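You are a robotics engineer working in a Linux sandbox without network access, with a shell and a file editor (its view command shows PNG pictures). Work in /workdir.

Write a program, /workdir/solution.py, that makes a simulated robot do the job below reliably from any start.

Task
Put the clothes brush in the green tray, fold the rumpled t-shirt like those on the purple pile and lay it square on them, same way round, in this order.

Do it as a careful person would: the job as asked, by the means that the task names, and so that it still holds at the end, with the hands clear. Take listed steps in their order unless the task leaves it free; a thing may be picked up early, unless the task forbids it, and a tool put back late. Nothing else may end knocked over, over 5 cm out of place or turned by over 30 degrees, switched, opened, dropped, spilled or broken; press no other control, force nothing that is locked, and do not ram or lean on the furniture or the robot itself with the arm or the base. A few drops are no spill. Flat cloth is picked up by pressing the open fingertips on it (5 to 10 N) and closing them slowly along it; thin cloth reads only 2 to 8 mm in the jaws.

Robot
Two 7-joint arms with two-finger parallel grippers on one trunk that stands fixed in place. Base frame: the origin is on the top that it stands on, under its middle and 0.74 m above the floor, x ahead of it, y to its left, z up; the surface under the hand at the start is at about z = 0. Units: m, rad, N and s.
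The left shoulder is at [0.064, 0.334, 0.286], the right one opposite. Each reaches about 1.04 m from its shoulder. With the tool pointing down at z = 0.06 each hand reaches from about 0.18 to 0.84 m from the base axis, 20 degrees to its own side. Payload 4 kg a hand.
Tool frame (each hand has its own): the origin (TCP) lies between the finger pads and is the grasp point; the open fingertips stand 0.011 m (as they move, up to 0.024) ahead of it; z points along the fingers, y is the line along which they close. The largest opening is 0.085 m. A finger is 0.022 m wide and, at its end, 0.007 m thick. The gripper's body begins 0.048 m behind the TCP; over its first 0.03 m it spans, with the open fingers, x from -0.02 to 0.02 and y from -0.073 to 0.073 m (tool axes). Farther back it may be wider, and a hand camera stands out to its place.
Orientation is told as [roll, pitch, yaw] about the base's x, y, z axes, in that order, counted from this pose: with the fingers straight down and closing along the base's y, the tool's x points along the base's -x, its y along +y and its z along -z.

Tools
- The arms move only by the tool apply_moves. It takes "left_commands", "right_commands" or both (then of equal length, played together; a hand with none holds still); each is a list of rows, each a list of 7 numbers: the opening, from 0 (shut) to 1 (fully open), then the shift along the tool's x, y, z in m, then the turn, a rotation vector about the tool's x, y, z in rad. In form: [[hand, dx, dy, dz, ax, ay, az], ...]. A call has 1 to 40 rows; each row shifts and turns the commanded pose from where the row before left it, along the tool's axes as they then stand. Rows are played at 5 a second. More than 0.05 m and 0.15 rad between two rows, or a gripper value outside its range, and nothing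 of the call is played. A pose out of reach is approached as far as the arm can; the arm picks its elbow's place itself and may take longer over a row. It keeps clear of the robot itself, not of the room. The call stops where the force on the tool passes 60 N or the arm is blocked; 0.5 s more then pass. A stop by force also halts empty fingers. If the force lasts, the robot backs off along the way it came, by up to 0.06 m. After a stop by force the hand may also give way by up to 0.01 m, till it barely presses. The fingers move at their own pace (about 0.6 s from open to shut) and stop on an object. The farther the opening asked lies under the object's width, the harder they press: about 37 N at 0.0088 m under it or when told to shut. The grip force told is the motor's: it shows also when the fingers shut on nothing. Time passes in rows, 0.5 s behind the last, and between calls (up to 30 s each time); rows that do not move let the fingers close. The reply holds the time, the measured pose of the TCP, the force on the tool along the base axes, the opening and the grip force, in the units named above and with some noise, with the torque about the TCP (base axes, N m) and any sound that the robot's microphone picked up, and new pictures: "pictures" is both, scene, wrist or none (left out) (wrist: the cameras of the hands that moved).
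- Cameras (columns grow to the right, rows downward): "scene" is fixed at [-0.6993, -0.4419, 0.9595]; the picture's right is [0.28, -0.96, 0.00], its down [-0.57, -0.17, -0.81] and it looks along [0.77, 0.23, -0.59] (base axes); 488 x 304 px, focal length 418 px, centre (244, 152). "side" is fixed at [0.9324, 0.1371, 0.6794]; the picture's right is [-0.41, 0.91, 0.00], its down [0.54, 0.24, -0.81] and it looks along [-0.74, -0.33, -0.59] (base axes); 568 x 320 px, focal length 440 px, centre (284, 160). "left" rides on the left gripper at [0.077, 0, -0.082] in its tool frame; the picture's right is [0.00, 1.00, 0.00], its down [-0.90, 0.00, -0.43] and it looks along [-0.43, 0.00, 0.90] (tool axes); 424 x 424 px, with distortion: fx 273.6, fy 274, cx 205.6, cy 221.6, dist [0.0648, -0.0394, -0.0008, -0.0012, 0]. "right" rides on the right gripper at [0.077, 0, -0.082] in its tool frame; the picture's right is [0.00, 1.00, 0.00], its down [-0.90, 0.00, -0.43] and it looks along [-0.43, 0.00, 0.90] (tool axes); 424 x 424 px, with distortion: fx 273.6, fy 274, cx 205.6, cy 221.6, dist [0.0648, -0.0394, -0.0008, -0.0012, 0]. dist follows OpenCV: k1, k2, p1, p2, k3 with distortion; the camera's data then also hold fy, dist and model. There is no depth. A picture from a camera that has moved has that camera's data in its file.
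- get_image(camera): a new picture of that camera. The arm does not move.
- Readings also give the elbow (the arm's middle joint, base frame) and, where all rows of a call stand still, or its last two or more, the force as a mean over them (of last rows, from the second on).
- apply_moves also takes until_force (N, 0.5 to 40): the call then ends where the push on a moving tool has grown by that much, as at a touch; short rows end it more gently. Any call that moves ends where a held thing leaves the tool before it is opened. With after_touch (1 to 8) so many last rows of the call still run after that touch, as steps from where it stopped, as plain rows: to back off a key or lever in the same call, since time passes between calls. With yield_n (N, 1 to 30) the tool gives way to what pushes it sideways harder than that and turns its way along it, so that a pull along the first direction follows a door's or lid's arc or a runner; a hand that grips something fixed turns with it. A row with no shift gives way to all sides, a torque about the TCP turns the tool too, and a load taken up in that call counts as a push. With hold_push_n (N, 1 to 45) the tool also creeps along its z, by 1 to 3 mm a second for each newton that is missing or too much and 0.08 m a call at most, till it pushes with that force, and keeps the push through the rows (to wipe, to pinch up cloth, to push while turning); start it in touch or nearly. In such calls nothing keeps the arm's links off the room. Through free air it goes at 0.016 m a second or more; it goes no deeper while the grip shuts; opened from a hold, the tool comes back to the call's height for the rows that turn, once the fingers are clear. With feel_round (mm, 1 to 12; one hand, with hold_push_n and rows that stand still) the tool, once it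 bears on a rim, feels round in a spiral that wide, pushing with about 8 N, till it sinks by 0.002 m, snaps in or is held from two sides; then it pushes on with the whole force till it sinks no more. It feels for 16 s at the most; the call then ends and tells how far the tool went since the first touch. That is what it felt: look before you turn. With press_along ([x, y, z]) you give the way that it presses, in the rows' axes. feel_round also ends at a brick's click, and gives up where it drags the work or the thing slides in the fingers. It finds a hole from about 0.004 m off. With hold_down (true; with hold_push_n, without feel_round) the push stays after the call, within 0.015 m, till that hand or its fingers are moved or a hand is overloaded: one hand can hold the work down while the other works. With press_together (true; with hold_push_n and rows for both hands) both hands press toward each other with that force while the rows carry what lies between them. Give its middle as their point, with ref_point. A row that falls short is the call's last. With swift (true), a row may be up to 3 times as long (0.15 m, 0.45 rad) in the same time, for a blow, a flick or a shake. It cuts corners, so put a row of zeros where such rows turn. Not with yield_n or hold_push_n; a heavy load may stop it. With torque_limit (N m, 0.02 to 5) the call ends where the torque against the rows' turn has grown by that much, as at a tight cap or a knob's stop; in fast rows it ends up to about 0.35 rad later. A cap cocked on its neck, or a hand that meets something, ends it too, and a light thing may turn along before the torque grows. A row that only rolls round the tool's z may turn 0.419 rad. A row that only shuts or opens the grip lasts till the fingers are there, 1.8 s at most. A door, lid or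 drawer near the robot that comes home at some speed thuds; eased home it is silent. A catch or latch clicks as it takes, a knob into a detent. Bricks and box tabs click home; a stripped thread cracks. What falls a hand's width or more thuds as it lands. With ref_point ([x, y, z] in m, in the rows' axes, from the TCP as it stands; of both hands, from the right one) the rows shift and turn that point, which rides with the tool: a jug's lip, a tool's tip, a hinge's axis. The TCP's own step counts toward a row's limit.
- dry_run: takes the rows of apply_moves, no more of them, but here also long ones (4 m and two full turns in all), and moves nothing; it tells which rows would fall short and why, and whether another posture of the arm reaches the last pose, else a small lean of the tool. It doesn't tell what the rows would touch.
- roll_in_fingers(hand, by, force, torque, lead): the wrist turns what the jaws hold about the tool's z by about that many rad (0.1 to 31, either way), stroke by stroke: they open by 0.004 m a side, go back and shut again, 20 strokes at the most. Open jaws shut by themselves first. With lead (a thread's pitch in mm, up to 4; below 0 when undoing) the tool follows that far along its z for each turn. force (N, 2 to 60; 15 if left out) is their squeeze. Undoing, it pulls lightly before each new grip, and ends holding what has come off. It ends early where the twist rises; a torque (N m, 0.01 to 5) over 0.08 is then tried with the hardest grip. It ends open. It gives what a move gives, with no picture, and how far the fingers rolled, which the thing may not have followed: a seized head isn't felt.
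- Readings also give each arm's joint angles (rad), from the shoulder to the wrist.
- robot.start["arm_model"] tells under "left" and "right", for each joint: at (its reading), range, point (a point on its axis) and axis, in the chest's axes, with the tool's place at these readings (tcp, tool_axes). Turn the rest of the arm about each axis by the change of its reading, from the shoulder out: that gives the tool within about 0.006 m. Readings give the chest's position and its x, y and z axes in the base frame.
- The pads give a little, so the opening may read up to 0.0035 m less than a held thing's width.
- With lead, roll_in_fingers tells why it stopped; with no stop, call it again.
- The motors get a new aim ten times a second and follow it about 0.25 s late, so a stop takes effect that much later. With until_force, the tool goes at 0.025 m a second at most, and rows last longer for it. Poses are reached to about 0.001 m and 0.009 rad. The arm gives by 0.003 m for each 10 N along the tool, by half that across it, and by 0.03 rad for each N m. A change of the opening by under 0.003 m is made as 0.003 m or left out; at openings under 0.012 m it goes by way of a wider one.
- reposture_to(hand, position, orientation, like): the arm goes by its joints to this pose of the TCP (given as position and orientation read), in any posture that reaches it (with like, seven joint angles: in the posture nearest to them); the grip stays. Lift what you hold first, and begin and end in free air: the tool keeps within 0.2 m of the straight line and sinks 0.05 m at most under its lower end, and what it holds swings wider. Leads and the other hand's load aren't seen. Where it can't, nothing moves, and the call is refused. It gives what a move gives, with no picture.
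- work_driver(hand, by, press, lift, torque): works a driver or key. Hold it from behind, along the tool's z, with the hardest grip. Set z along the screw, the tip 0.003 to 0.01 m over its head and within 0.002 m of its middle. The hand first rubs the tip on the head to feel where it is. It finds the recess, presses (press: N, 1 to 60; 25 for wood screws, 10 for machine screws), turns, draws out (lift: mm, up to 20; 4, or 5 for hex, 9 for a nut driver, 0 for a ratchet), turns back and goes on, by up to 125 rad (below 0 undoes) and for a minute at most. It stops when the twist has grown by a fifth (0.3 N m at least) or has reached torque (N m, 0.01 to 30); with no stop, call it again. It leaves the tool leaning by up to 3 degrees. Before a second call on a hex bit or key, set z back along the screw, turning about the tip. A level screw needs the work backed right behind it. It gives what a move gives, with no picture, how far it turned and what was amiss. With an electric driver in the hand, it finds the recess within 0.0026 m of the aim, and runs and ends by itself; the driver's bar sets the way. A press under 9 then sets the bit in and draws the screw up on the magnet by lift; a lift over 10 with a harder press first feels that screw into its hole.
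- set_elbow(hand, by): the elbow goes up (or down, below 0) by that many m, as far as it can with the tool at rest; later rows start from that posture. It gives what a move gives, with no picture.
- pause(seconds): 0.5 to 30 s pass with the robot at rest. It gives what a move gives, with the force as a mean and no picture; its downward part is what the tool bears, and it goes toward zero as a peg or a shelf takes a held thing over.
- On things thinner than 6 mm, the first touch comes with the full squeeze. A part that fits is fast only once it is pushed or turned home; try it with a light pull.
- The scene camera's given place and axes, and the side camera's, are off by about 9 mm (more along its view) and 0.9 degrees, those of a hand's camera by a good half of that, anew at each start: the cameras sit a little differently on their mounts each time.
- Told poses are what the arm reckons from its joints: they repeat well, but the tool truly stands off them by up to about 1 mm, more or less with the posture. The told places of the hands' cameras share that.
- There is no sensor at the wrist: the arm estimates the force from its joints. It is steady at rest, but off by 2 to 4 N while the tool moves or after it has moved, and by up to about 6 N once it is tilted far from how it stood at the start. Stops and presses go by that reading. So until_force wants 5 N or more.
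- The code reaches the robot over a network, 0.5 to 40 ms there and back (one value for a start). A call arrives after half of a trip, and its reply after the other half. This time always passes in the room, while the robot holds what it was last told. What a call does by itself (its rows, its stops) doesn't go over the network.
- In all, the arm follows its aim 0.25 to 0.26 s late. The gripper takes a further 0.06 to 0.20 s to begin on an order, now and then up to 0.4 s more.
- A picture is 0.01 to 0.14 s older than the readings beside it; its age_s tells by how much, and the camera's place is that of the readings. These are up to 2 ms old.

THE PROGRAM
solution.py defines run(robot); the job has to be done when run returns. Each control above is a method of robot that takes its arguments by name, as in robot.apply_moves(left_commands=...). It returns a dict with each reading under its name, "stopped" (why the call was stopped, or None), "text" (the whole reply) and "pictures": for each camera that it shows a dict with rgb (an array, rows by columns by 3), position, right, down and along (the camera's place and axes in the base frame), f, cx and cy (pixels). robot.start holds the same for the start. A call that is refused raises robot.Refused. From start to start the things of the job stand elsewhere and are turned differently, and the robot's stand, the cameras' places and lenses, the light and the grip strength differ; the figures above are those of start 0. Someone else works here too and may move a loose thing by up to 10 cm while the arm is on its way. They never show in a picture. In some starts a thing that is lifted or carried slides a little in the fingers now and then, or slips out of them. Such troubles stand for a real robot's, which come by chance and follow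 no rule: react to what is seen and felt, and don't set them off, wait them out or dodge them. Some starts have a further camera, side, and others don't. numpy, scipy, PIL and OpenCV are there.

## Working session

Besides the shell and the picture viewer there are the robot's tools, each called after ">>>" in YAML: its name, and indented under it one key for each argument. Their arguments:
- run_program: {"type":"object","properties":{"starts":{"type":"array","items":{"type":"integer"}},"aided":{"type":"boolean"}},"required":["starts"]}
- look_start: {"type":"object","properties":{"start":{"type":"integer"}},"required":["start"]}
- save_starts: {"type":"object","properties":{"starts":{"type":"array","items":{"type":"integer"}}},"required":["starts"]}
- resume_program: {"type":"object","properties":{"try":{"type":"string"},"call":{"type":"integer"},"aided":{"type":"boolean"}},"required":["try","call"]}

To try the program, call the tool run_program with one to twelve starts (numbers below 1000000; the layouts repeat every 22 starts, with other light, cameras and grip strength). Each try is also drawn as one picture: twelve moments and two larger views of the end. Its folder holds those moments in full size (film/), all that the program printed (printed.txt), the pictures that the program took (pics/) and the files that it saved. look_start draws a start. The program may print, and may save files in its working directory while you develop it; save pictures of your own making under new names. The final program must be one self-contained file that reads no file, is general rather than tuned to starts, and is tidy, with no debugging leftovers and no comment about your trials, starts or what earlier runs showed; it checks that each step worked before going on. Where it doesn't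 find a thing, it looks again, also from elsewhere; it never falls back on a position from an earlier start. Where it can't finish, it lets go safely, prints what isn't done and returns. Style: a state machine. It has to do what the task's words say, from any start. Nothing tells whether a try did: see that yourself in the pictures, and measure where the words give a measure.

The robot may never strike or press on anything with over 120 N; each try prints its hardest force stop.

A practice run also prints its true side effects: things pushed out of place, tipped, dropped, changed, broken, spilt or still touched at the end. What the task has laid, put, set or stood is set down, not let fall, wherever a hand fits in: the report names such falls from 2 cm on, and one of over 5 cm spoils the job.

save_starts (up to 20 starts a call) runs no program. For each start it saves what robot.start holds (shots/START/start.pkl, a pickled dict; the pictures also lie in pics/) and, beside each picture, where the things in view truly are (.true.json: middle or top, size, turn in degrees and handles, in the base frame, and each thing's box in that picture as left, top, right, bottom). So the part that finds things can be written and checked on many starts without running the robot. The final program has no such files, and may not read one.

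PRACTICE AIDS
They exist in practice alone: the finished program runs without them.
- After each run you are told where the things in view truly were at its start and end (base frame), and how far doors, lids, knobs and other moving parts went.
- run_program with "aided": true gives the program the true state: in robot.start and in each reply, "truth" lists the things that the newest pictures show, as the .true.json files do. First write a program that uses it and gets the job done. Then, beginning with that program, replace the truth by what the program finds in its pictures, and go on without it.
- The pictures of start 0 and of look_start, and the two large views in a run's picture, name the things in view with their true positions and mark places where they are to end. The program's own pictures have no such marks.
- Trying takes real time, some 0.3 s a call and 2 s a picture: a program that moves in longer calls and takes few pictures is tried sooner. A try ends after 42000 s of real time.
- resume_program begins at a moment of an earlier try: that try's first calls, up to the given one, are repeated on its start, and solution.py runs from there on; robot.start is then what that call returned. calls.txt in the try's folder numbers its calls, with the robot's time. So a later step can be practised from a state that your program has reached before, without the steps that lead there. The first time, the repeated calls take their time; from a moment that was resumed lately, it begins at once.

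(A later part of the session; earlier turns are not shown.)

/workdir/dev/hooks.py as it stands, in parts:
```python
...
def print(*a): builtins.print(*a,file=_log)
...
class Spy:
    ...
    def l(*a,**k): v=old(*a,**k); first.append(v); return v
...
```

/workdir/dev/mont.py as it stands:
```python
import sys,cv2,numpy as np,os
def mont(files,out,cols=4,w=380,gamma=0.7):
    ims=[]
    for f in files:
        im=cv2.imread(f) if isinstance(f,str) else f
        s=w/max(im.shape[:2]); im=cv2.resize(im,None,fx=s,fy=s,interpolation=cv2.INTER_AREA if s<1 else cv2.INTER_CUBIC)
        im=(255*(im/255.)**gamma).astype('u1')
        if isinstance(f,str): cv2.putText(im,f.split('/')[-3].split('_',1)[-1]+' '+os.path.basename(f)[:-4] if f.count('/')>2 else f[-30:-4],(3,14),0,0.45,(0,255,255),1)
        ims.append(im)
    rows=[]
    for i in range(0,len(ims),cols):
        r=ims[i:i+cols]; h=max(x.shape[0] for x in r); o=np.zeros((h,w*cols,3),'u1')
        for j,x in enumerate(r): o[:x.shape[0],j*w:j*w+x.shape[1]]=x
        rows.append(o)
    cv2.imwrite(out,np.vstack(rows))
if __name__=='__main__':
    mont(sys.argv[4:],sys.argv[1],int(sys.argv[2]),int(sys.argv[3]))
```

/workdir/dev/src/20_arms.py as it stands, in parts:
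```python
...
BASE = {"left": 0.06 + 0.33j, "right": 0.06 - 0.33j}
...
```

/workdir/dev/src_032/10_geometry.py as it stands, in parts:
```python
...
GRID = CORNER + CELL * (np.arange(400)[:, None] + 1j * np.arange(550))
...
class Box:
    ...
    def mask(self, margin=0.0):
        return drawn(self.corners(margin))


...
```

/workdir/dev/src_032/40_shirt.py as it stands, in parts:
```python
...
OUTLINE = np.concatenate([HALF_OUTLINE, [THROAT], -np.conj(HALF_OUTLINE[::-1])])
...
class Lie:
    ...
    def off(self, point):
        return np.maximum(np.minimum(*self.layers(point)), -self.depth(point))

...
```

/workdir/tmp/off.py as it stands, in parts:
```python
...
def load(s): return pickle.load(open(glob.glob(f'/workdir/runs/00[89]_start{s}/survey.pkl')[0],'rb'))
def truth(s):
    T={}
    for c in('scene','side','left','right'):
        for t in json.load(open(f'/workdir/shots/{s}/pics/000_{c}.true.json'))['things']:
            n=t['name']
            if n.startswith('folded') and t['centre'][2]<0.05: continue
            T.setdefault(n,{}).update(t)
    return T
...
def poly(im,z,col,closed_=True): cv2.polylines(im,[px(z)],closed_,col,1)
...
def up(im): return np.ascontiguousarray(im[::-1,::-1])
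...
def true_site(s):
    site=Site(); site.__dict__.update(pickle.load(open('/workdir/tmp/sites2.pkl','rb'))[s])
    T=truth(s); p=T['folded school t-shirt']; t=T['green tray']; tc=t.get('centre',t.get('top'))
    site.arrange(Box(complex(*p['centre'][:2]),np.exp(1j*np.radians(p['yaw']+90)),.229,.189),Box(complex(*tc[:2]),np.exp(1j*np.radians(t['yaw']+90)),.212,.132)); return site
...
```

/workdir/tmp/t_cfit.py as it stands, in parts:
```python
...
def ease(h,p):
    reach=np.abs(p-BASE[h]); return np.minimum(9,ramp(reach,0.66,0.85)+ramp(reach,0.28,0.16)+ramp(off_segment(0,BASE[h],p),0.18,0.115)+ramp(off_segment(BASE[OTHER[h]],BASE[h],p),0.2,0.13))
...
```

```bash
cd /workdir && cat > tmp/pairs.py <<'E'
import sys,glob,re,cv2,numpy as np,os
runs,rx,lo,hi=sys.argv[1].split(','),sys.argv[2],int(sys.argv[3]),int(sys.argv[4]); W=int(sys.argv[5]) if len(sys.argv)>5 else 240
P=[]
for r in runs:
  for d in sorted(glob.glob(f'/workdir/runs/{r}_start*')):
    L=open(d+'/log.txt').read(); parts=re.split(r'^picture ',L,flags=re.M)[1:]
    for p in parts:
        w=p.split('\n')[0].split(); n=int(w[0])
        if re.search(rx,w[1]) and os.path.exists(f'{d}/d_{n+1:02d}.png') and not re.search(r'^\w+: ',p,flags=re.M):
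            ls=[l for l in p.split('\n') if l.startswith('   t') and ' w' in l]; k=[i for i,l in enumerate(ls) if ' n5 ' in l][0]
            P.append((d,n,re.findall(r' w([\d.]+)',ls[k+1])))
print(len(P)); ims=[]
for d,n,w in P[lo:hi]:
    a,b=[cv2.resize(cv2.imread(f'{d}/d_{k:02d}.png'),(W,W),interpolation=cv2.INTER_AREA) for k in(n,n+1)]
    cv2.putText(a,d.split('start')[1]+'/%d '%n+' '.join(w),(2,13),0,0.45,(0,255,255),1); ims.append(np.hstack([a,b,np.zeros((W,5,3),'u1')]))
while len(ims)%4: ims.append(0*ims[0])
cv2.imwrite('/workdir/tmp/a.png',np.vstack([np.hstack(ims[i:i+4]) for i in range(0,len(ims),4)]))
E
python3 tmp/pairs.py 032 hehe 0 20
```

```text
35
```

View /workdir/tmp/a.png

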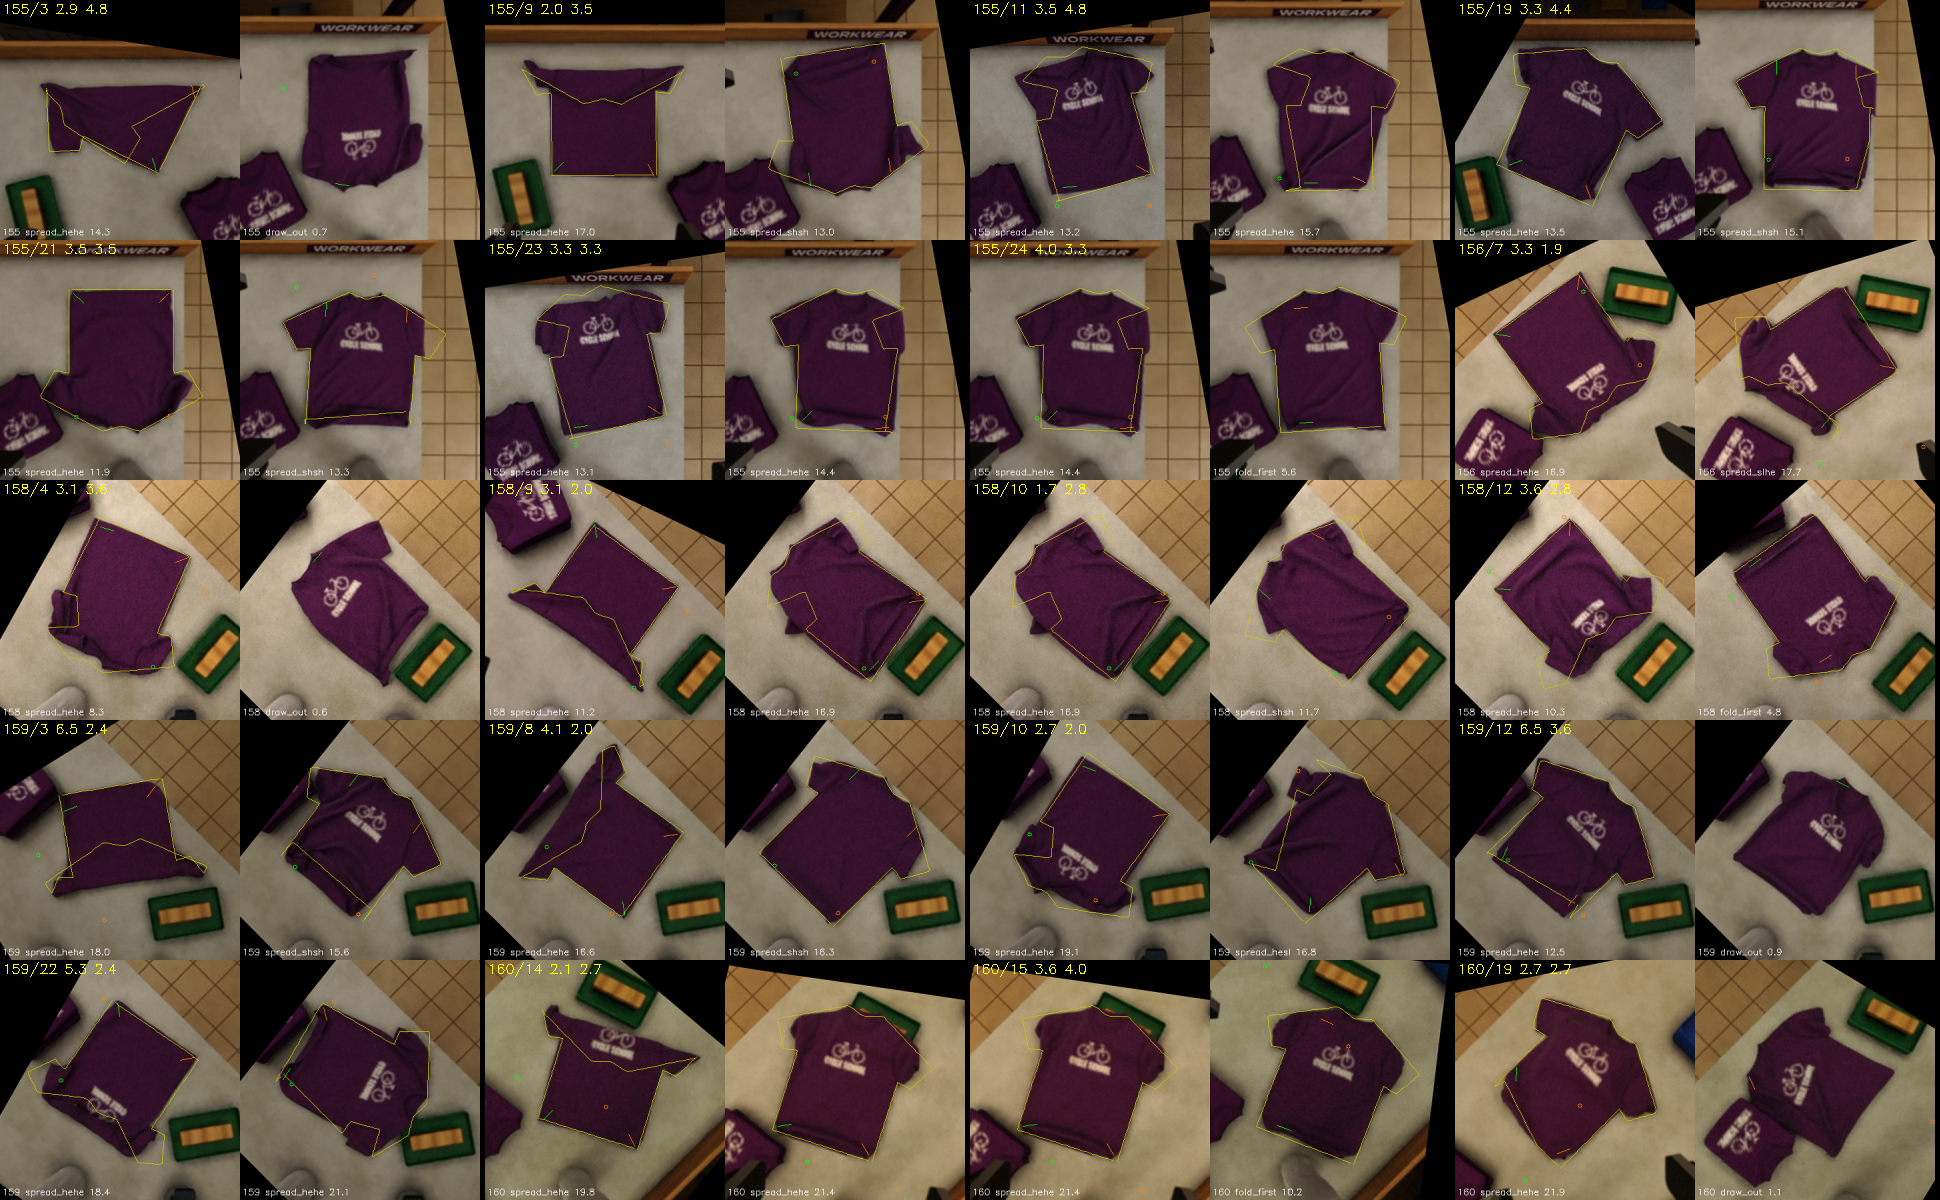

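```bash
cd /workdir && cat tmp/t_sp.py; ls shots/3/pics; cat > tmp/t_l3.py <<'E'
exec(open('/workdir/tmp/off.py').read())
ims=[]
for s in map(int,sys.argv[1:]):
    site=true_site(s); T=truth(s)
    im=np.zeros(GRID.shape+(3,),'u1'); im[site.surface]=(150,150,150); im[site.room>0.02]=(200,200,200); im[site.furniture<0]=(30,60,110); im[site.tall<0]=(0,0,120)
    im[(site.room>0.02)&(site.ease['left']<1)]=(170,230,170); im[(site.room>0.02)&(site.ease['right']<1)]=(170,200,250); im[(site.room>0.02)&(site.ease['right']<1)&(site.ease['left']<1)]=(255,255,255)
    im[site.pile.mask()]=(140,30,140); im[site.tray.mask()]=(40,160,40); poly(im,np.array([site.pile.centre,site.pile.centre+0.15*site.pile.along]),(0,255,255))
    for b in (0j,*BASE.values()): im[np.abs(GRID-b)<0.05]=(0,0,0)
    poly(im,0.9+0.5j-1*OUTLINE*1j*-1,(0,255,255))
    ims.append(cv2.resize(up(im)[20:330,30:520],None,fx=1.8,fy=1.8)); print(s,site.pile,site.tray,{k:(v.get('centre') or v.get('middle') or v.get('top')) for k,v in T.items()})
cv2.imwrite('/workdir/tmp/a.png',np.hstack(ims))
E
python3 tmp/t_l3.py 3 12; python3 dev/mont.py tmp/b.png 2 800 shots/3/pics/000_scene.png shots/3/pics/000_side.png
```

```text
exec(open('/workdir/tmp/off.py').read())
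for s in map(int,sys.argv[2:]):
    site=true_site(s); t=time.time(); st=Strategy(site)
    def best(group):
        R=[]
        for hang in group:
            L=st.lays[st.kind(hang)]; c=L.cost+st.outlook[hang]
            if len(c): k=c.argmin(); o=st.spreader(hang)(np.append(OUTLINE,[0,0.3j]))[:,k]; R.append((c[k],hang,o[:-2],L.cost[k],np.degrees(np.angle(o[-1]-o[-2]))))
        return sorted(R,key=lambda r:r[0])
    F,H=best(FOLDS),best(HANGS)
    im=np.where(site.surface[...,None],[200,200,200],[90,140,170]).astype('u1'); im[site.obstacles[0][0]<0]=(30,60,110)
    poly(im,site.pile.centre+site.pile.along*PILE_OUTLINE,(140,30,140)); poly(im,site.tray.corners(),(40,160,40))
    for b in BASE.values(): cv2.circle(im,px(b).tolist(),12,(0,0,0),1)
    poly(im,H[0][2],(255,0,0)); poly(im,F[0][2],(0,0,255))
    im=up(im)[40:320,50:500].copy(); cv2.imwrite('/workdir/tmp/w/sp_%02d.png'%s,im)
    f=lambda R:' '.join('%s%s%+d %.1f(%.1f)@%.0f'%(r[1][0][0][:2],r[1][1][0][:2],r[1][0][1],r[0],r[3],r[4]) for r in R)
    print(s,'%.0fs'%(time.time()-t),f(F[:3]),'|',f(H[:2]),flush=True)
000_left.json
000_left.png
000_left.true.json
000_right.json
000_right.png
000_right.true.json
000_scene.json
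000_scene.png
000_scene.true.json
000_side.json
000_side.png
000_side.true.json
3 Box(centre=(0.217+0.092j), along=np.complex128(-0.9205048534524404+0.39073112848927377j), length=0.229, width=0.189) Box(centre=(0.164-0.516j), along=np.complex128(-0.8746197071393959-0.48480962024633695j), length=0.212, width=0.132) {'clothes brush': [0.209, 0.086, 0.079], 'green tray': [0.164, -0.516, 0.013], 'small t-shirt': [0.205, -0.221, 0.026], 'folded school t-shirt': [0.217, 0.092, 0.052]}
12 Box(centre=(0.271-0.038j), along=np.complex128(-0.9510565162951536-0.3090169943749473j), length=0.229, width=0.189) Box(centre=(0.629-0.447j), along=np.complex128(-0.7986355100472928-0.6018150231520484j), length=0.212, width=0.132) {'clothes brush': [0.269, -0.048, 0.079], 'green tray': [0.629, -0.447, 0.004], 'small t-shirt': [0.49, -0.291, 0.026], 'folded school t-shirt': [0.271, -0.038, 0.052]}
```

View /workdir/tmp/a.png

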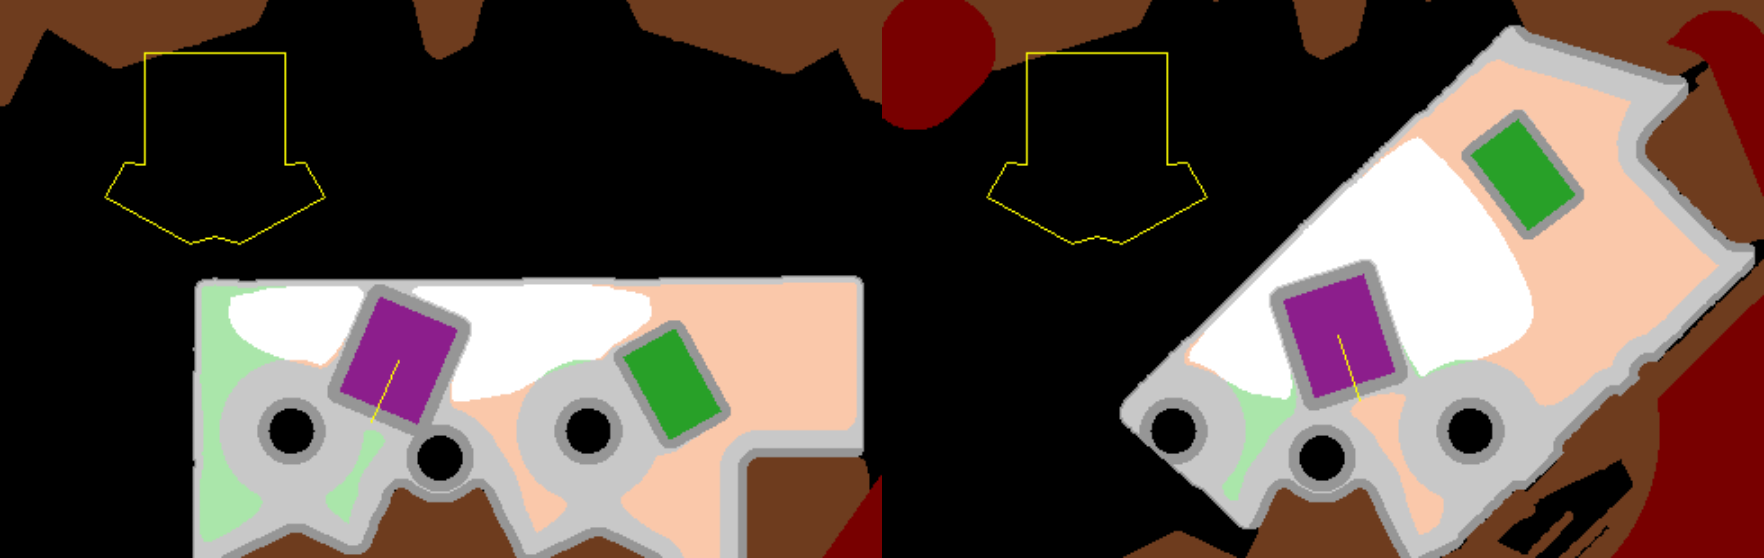

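View /workdir/tmp/b.png

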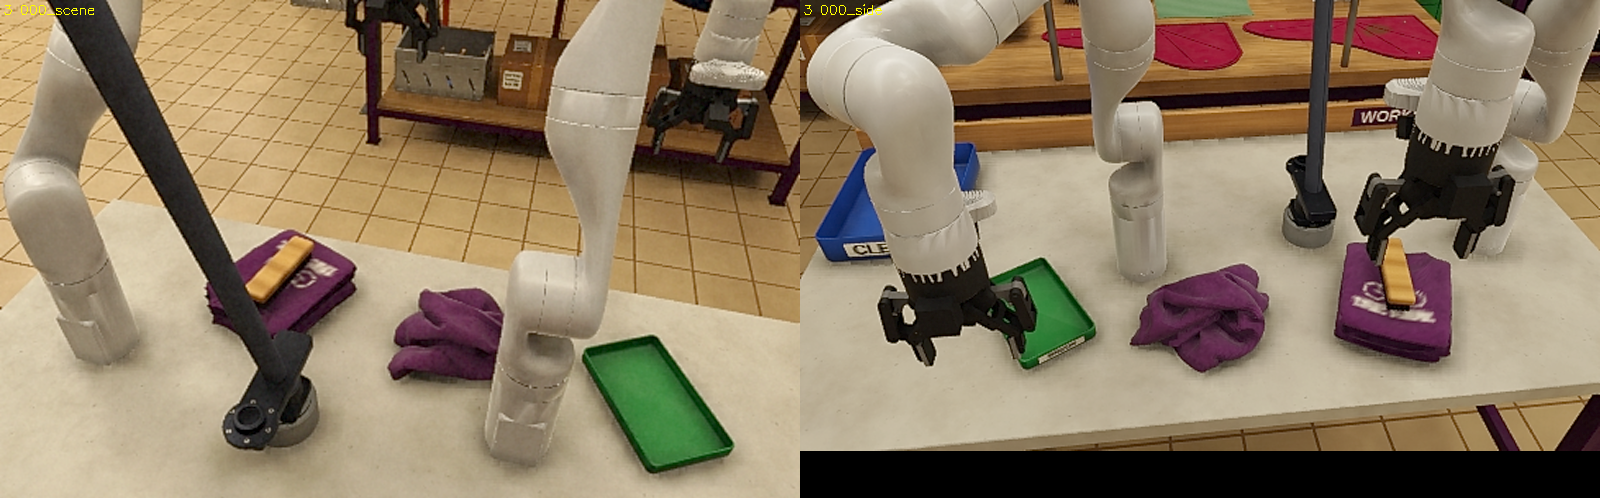

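```bash
cd /workdir && python3 dev/mont.py tmp/a.png 5 380 $(for s in 155 156 158 161 162 163 164 165 175; do ls runs/032_start$s/f_*after.png | tail -1; done); python3 - <<'E'
import json
for t in json.load(open('/workdir/shots/3/pics/000_side.true.json'))['things']: print(t)
print({k:v for k,v in json.load(open('/workdir/shots/3/pics/000_side.true.json')).items() if k!='things'})
E
ls runs/032_start175/film; cat runs/032_start175/printed.txt
```

```text
{'name': 'clothes brush', 'centre': [0.209, 0.086, 0.079], 'size': [0.042, 0.15, 0.034], 'yaw': 78.0, 'tilt': 0, 'foot_top_z': [0.062, 0.096], 'box': [411, 169, 437, 221]}
{'name': 'green tray', 'top': [0.164, -0.516, 0.004], 'size': [0.118, 0.198], 'yaw': 119.0}
{'name': 'small t-shirt', 'centre': [0.205, -0.221, 0.026], 'corners': [[0.318, -0.253, 0.005], [0.265, -0.14, 0.031], [0.103, -0.134, 0.007], [0.175, -0.332, 0.008]], 'top_z': 0.073, 'own_corners': [[0.187, -0.216, 0.001], [0.223, -0.272, 0.001], [0.247, -0.307, 0.005], [0.136, -0.15, 0.001]], 'lies_open': 0.24, 'neck': [0.21, -0.336, 0.001], 'box': [234, 187, 333, 265]}
{'name': 'green tray', 'centre': [0.164, -0.516, 0.013], 'size': [0.13, 0.21, 0.025], 'yaw': 119.0, 'tilt': 0, 'foot_top_z': [0.0, 0.025], 'box': [134, 183, 211, 263]}
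{'name': 'folded school t-shirt', 'centre': [0.217, 0.092, 0.052], 'size': [0.189, 0.229, 0.021], 'yaw': 67.0, 'tilt': 0, 'foot_top_z': [0.042, 0.062], 'box': [383, 172, 463, 247]}
{'name': 'folded school t-shirt', 'centre': [0.218, 0.098, 0.031], 'size': [0.189, 0.229, 0.021], 'yaw': 68.0, 'tilt': 0, 'foot_top_z': [0.018, 0.043], 'box': [385, 209, 463, 254]}
{'time_s': 0.0}
00_0s.png
01_22s.png
02_52s.png
03_77s.png
04_104s.png
05_126s.png
06_167s.png
07_214s.png
08_269s.png
09_318s.png
10_396s.png
11_464s.png
```

View /workdir/tmp/a.png

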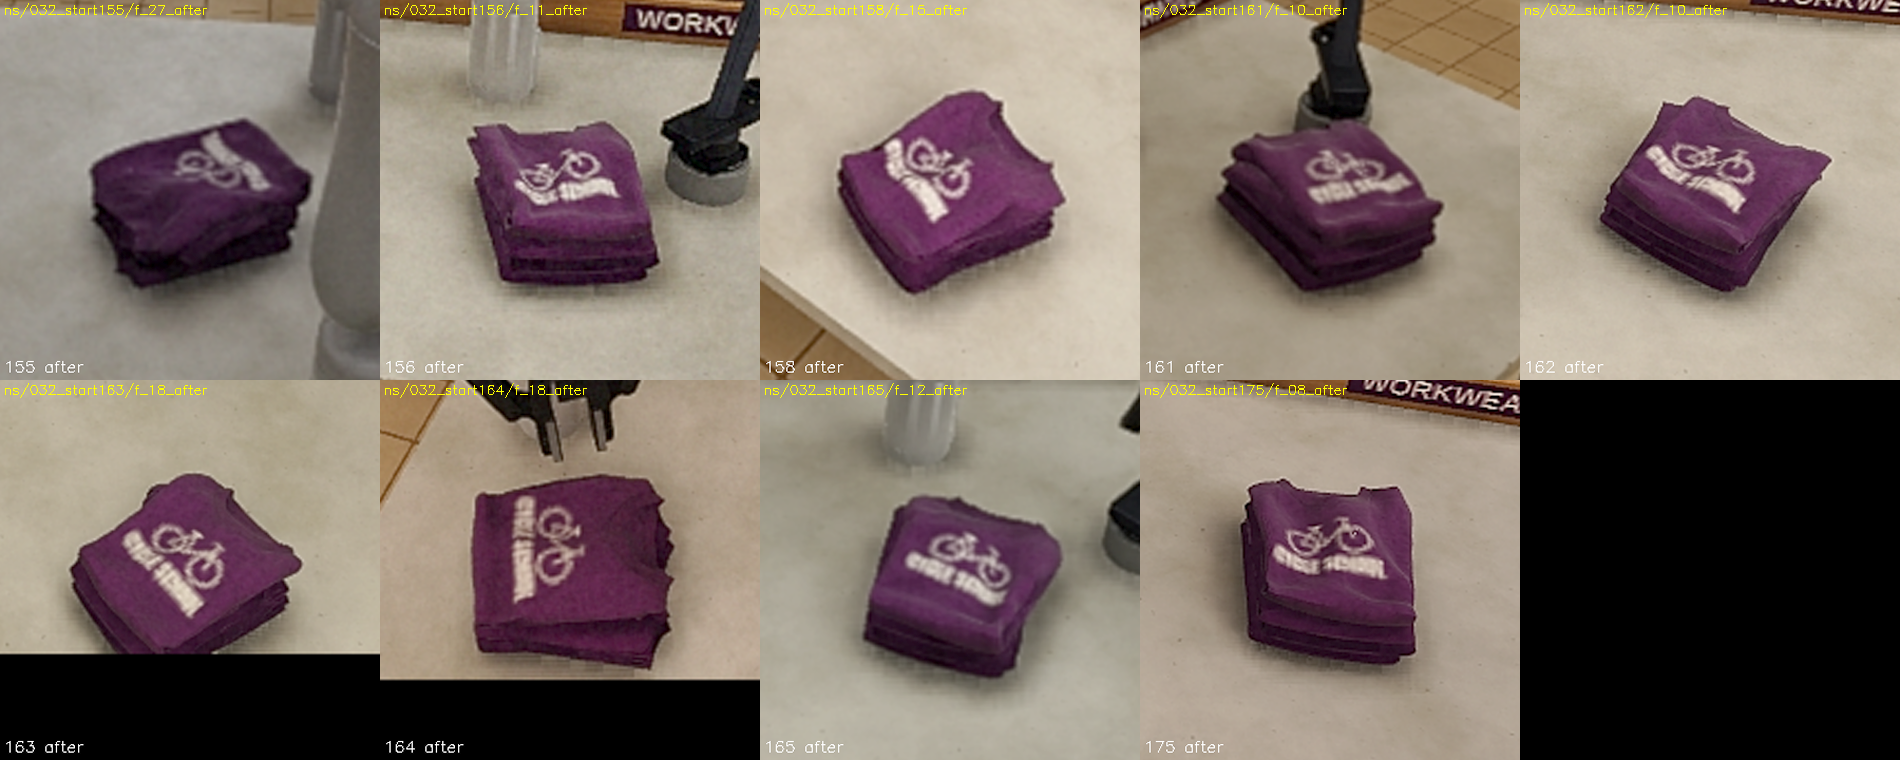

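```bash
cd /workdir && cat > tmp/big.py <<'E'
import sys,glob,re,cv2,numpy as np,os,pickle
P=[]; W=270
for r in sys.argv[1].split(','):
  for d in sorted(glob.glob(f'/workdir/runs/{r}_start*')):
    a=0;fits=[];prev='';sp=False
    for l in open(d+'/log.txt'):
        w=l.split()
        if l.startswith('shirt area'): a=float(w[2]); fits=[]; sp=False
        elif l.startswith('  fit'): fits.append(w[2])
        elif l.startswith('== spread'): sp=True
        elif l.startswith('picture'):
            if w[2] in('draw_out','open_strip') and a>float(sys.argv[2]): P.append((d,int(w[1]),a,fits,sp,prev))
            prev=w[2][-4:]
print(len(P)); ims=[]; pickle.dump(P,open('/workdir/tmp/big.pkl','wb'))
for d,n,a,fits,sp,prev in P[:35]:
    im=cv2.resize(cv2.imread(f'{d}/d_{n:02d}.png'),(W,W),interpolation=cv2.INTER_AREA)
    cv2.putText(im,'%s/%d %s a%.0f %s %s'%(d.split('start')[1],n,prev,1e3*a,' '.join(fits),'S'*sp),(2,13),0,0.45,(0,255,255),1); ims.append(im)
while len(ims)%7: ims.append(0*ims[0])
cv2.imwrite('/workdir/tmp/a.png',np.vstack([np.hstack(ims[i:i+7]) for i in range(0,len(ims),7)]))
E
python3 tmp/big.py 032,031,030 0.08
```

```text
26
```

View /workdir/tmp/a.png

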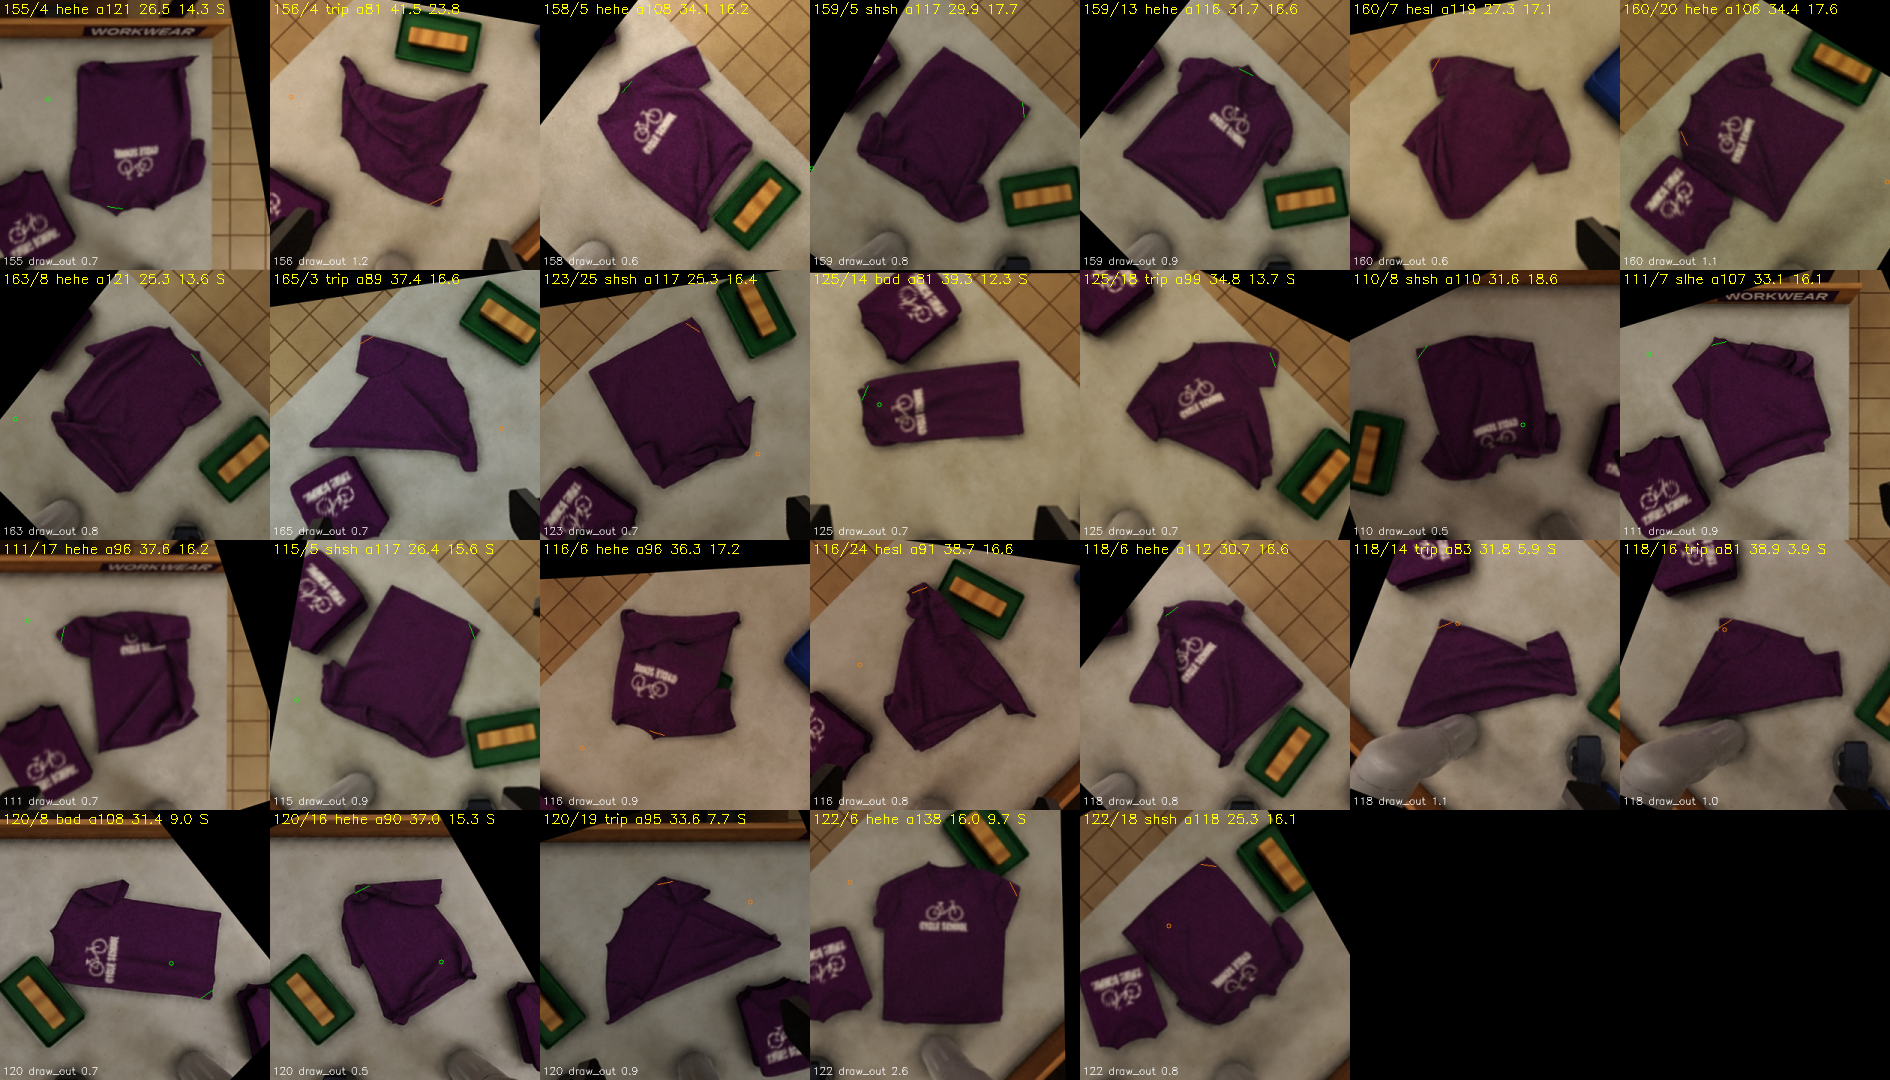

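```bash
cd /workdir; python3 tmp/pairs.py 032,031 hehe 20 48 
```

```text
62
```

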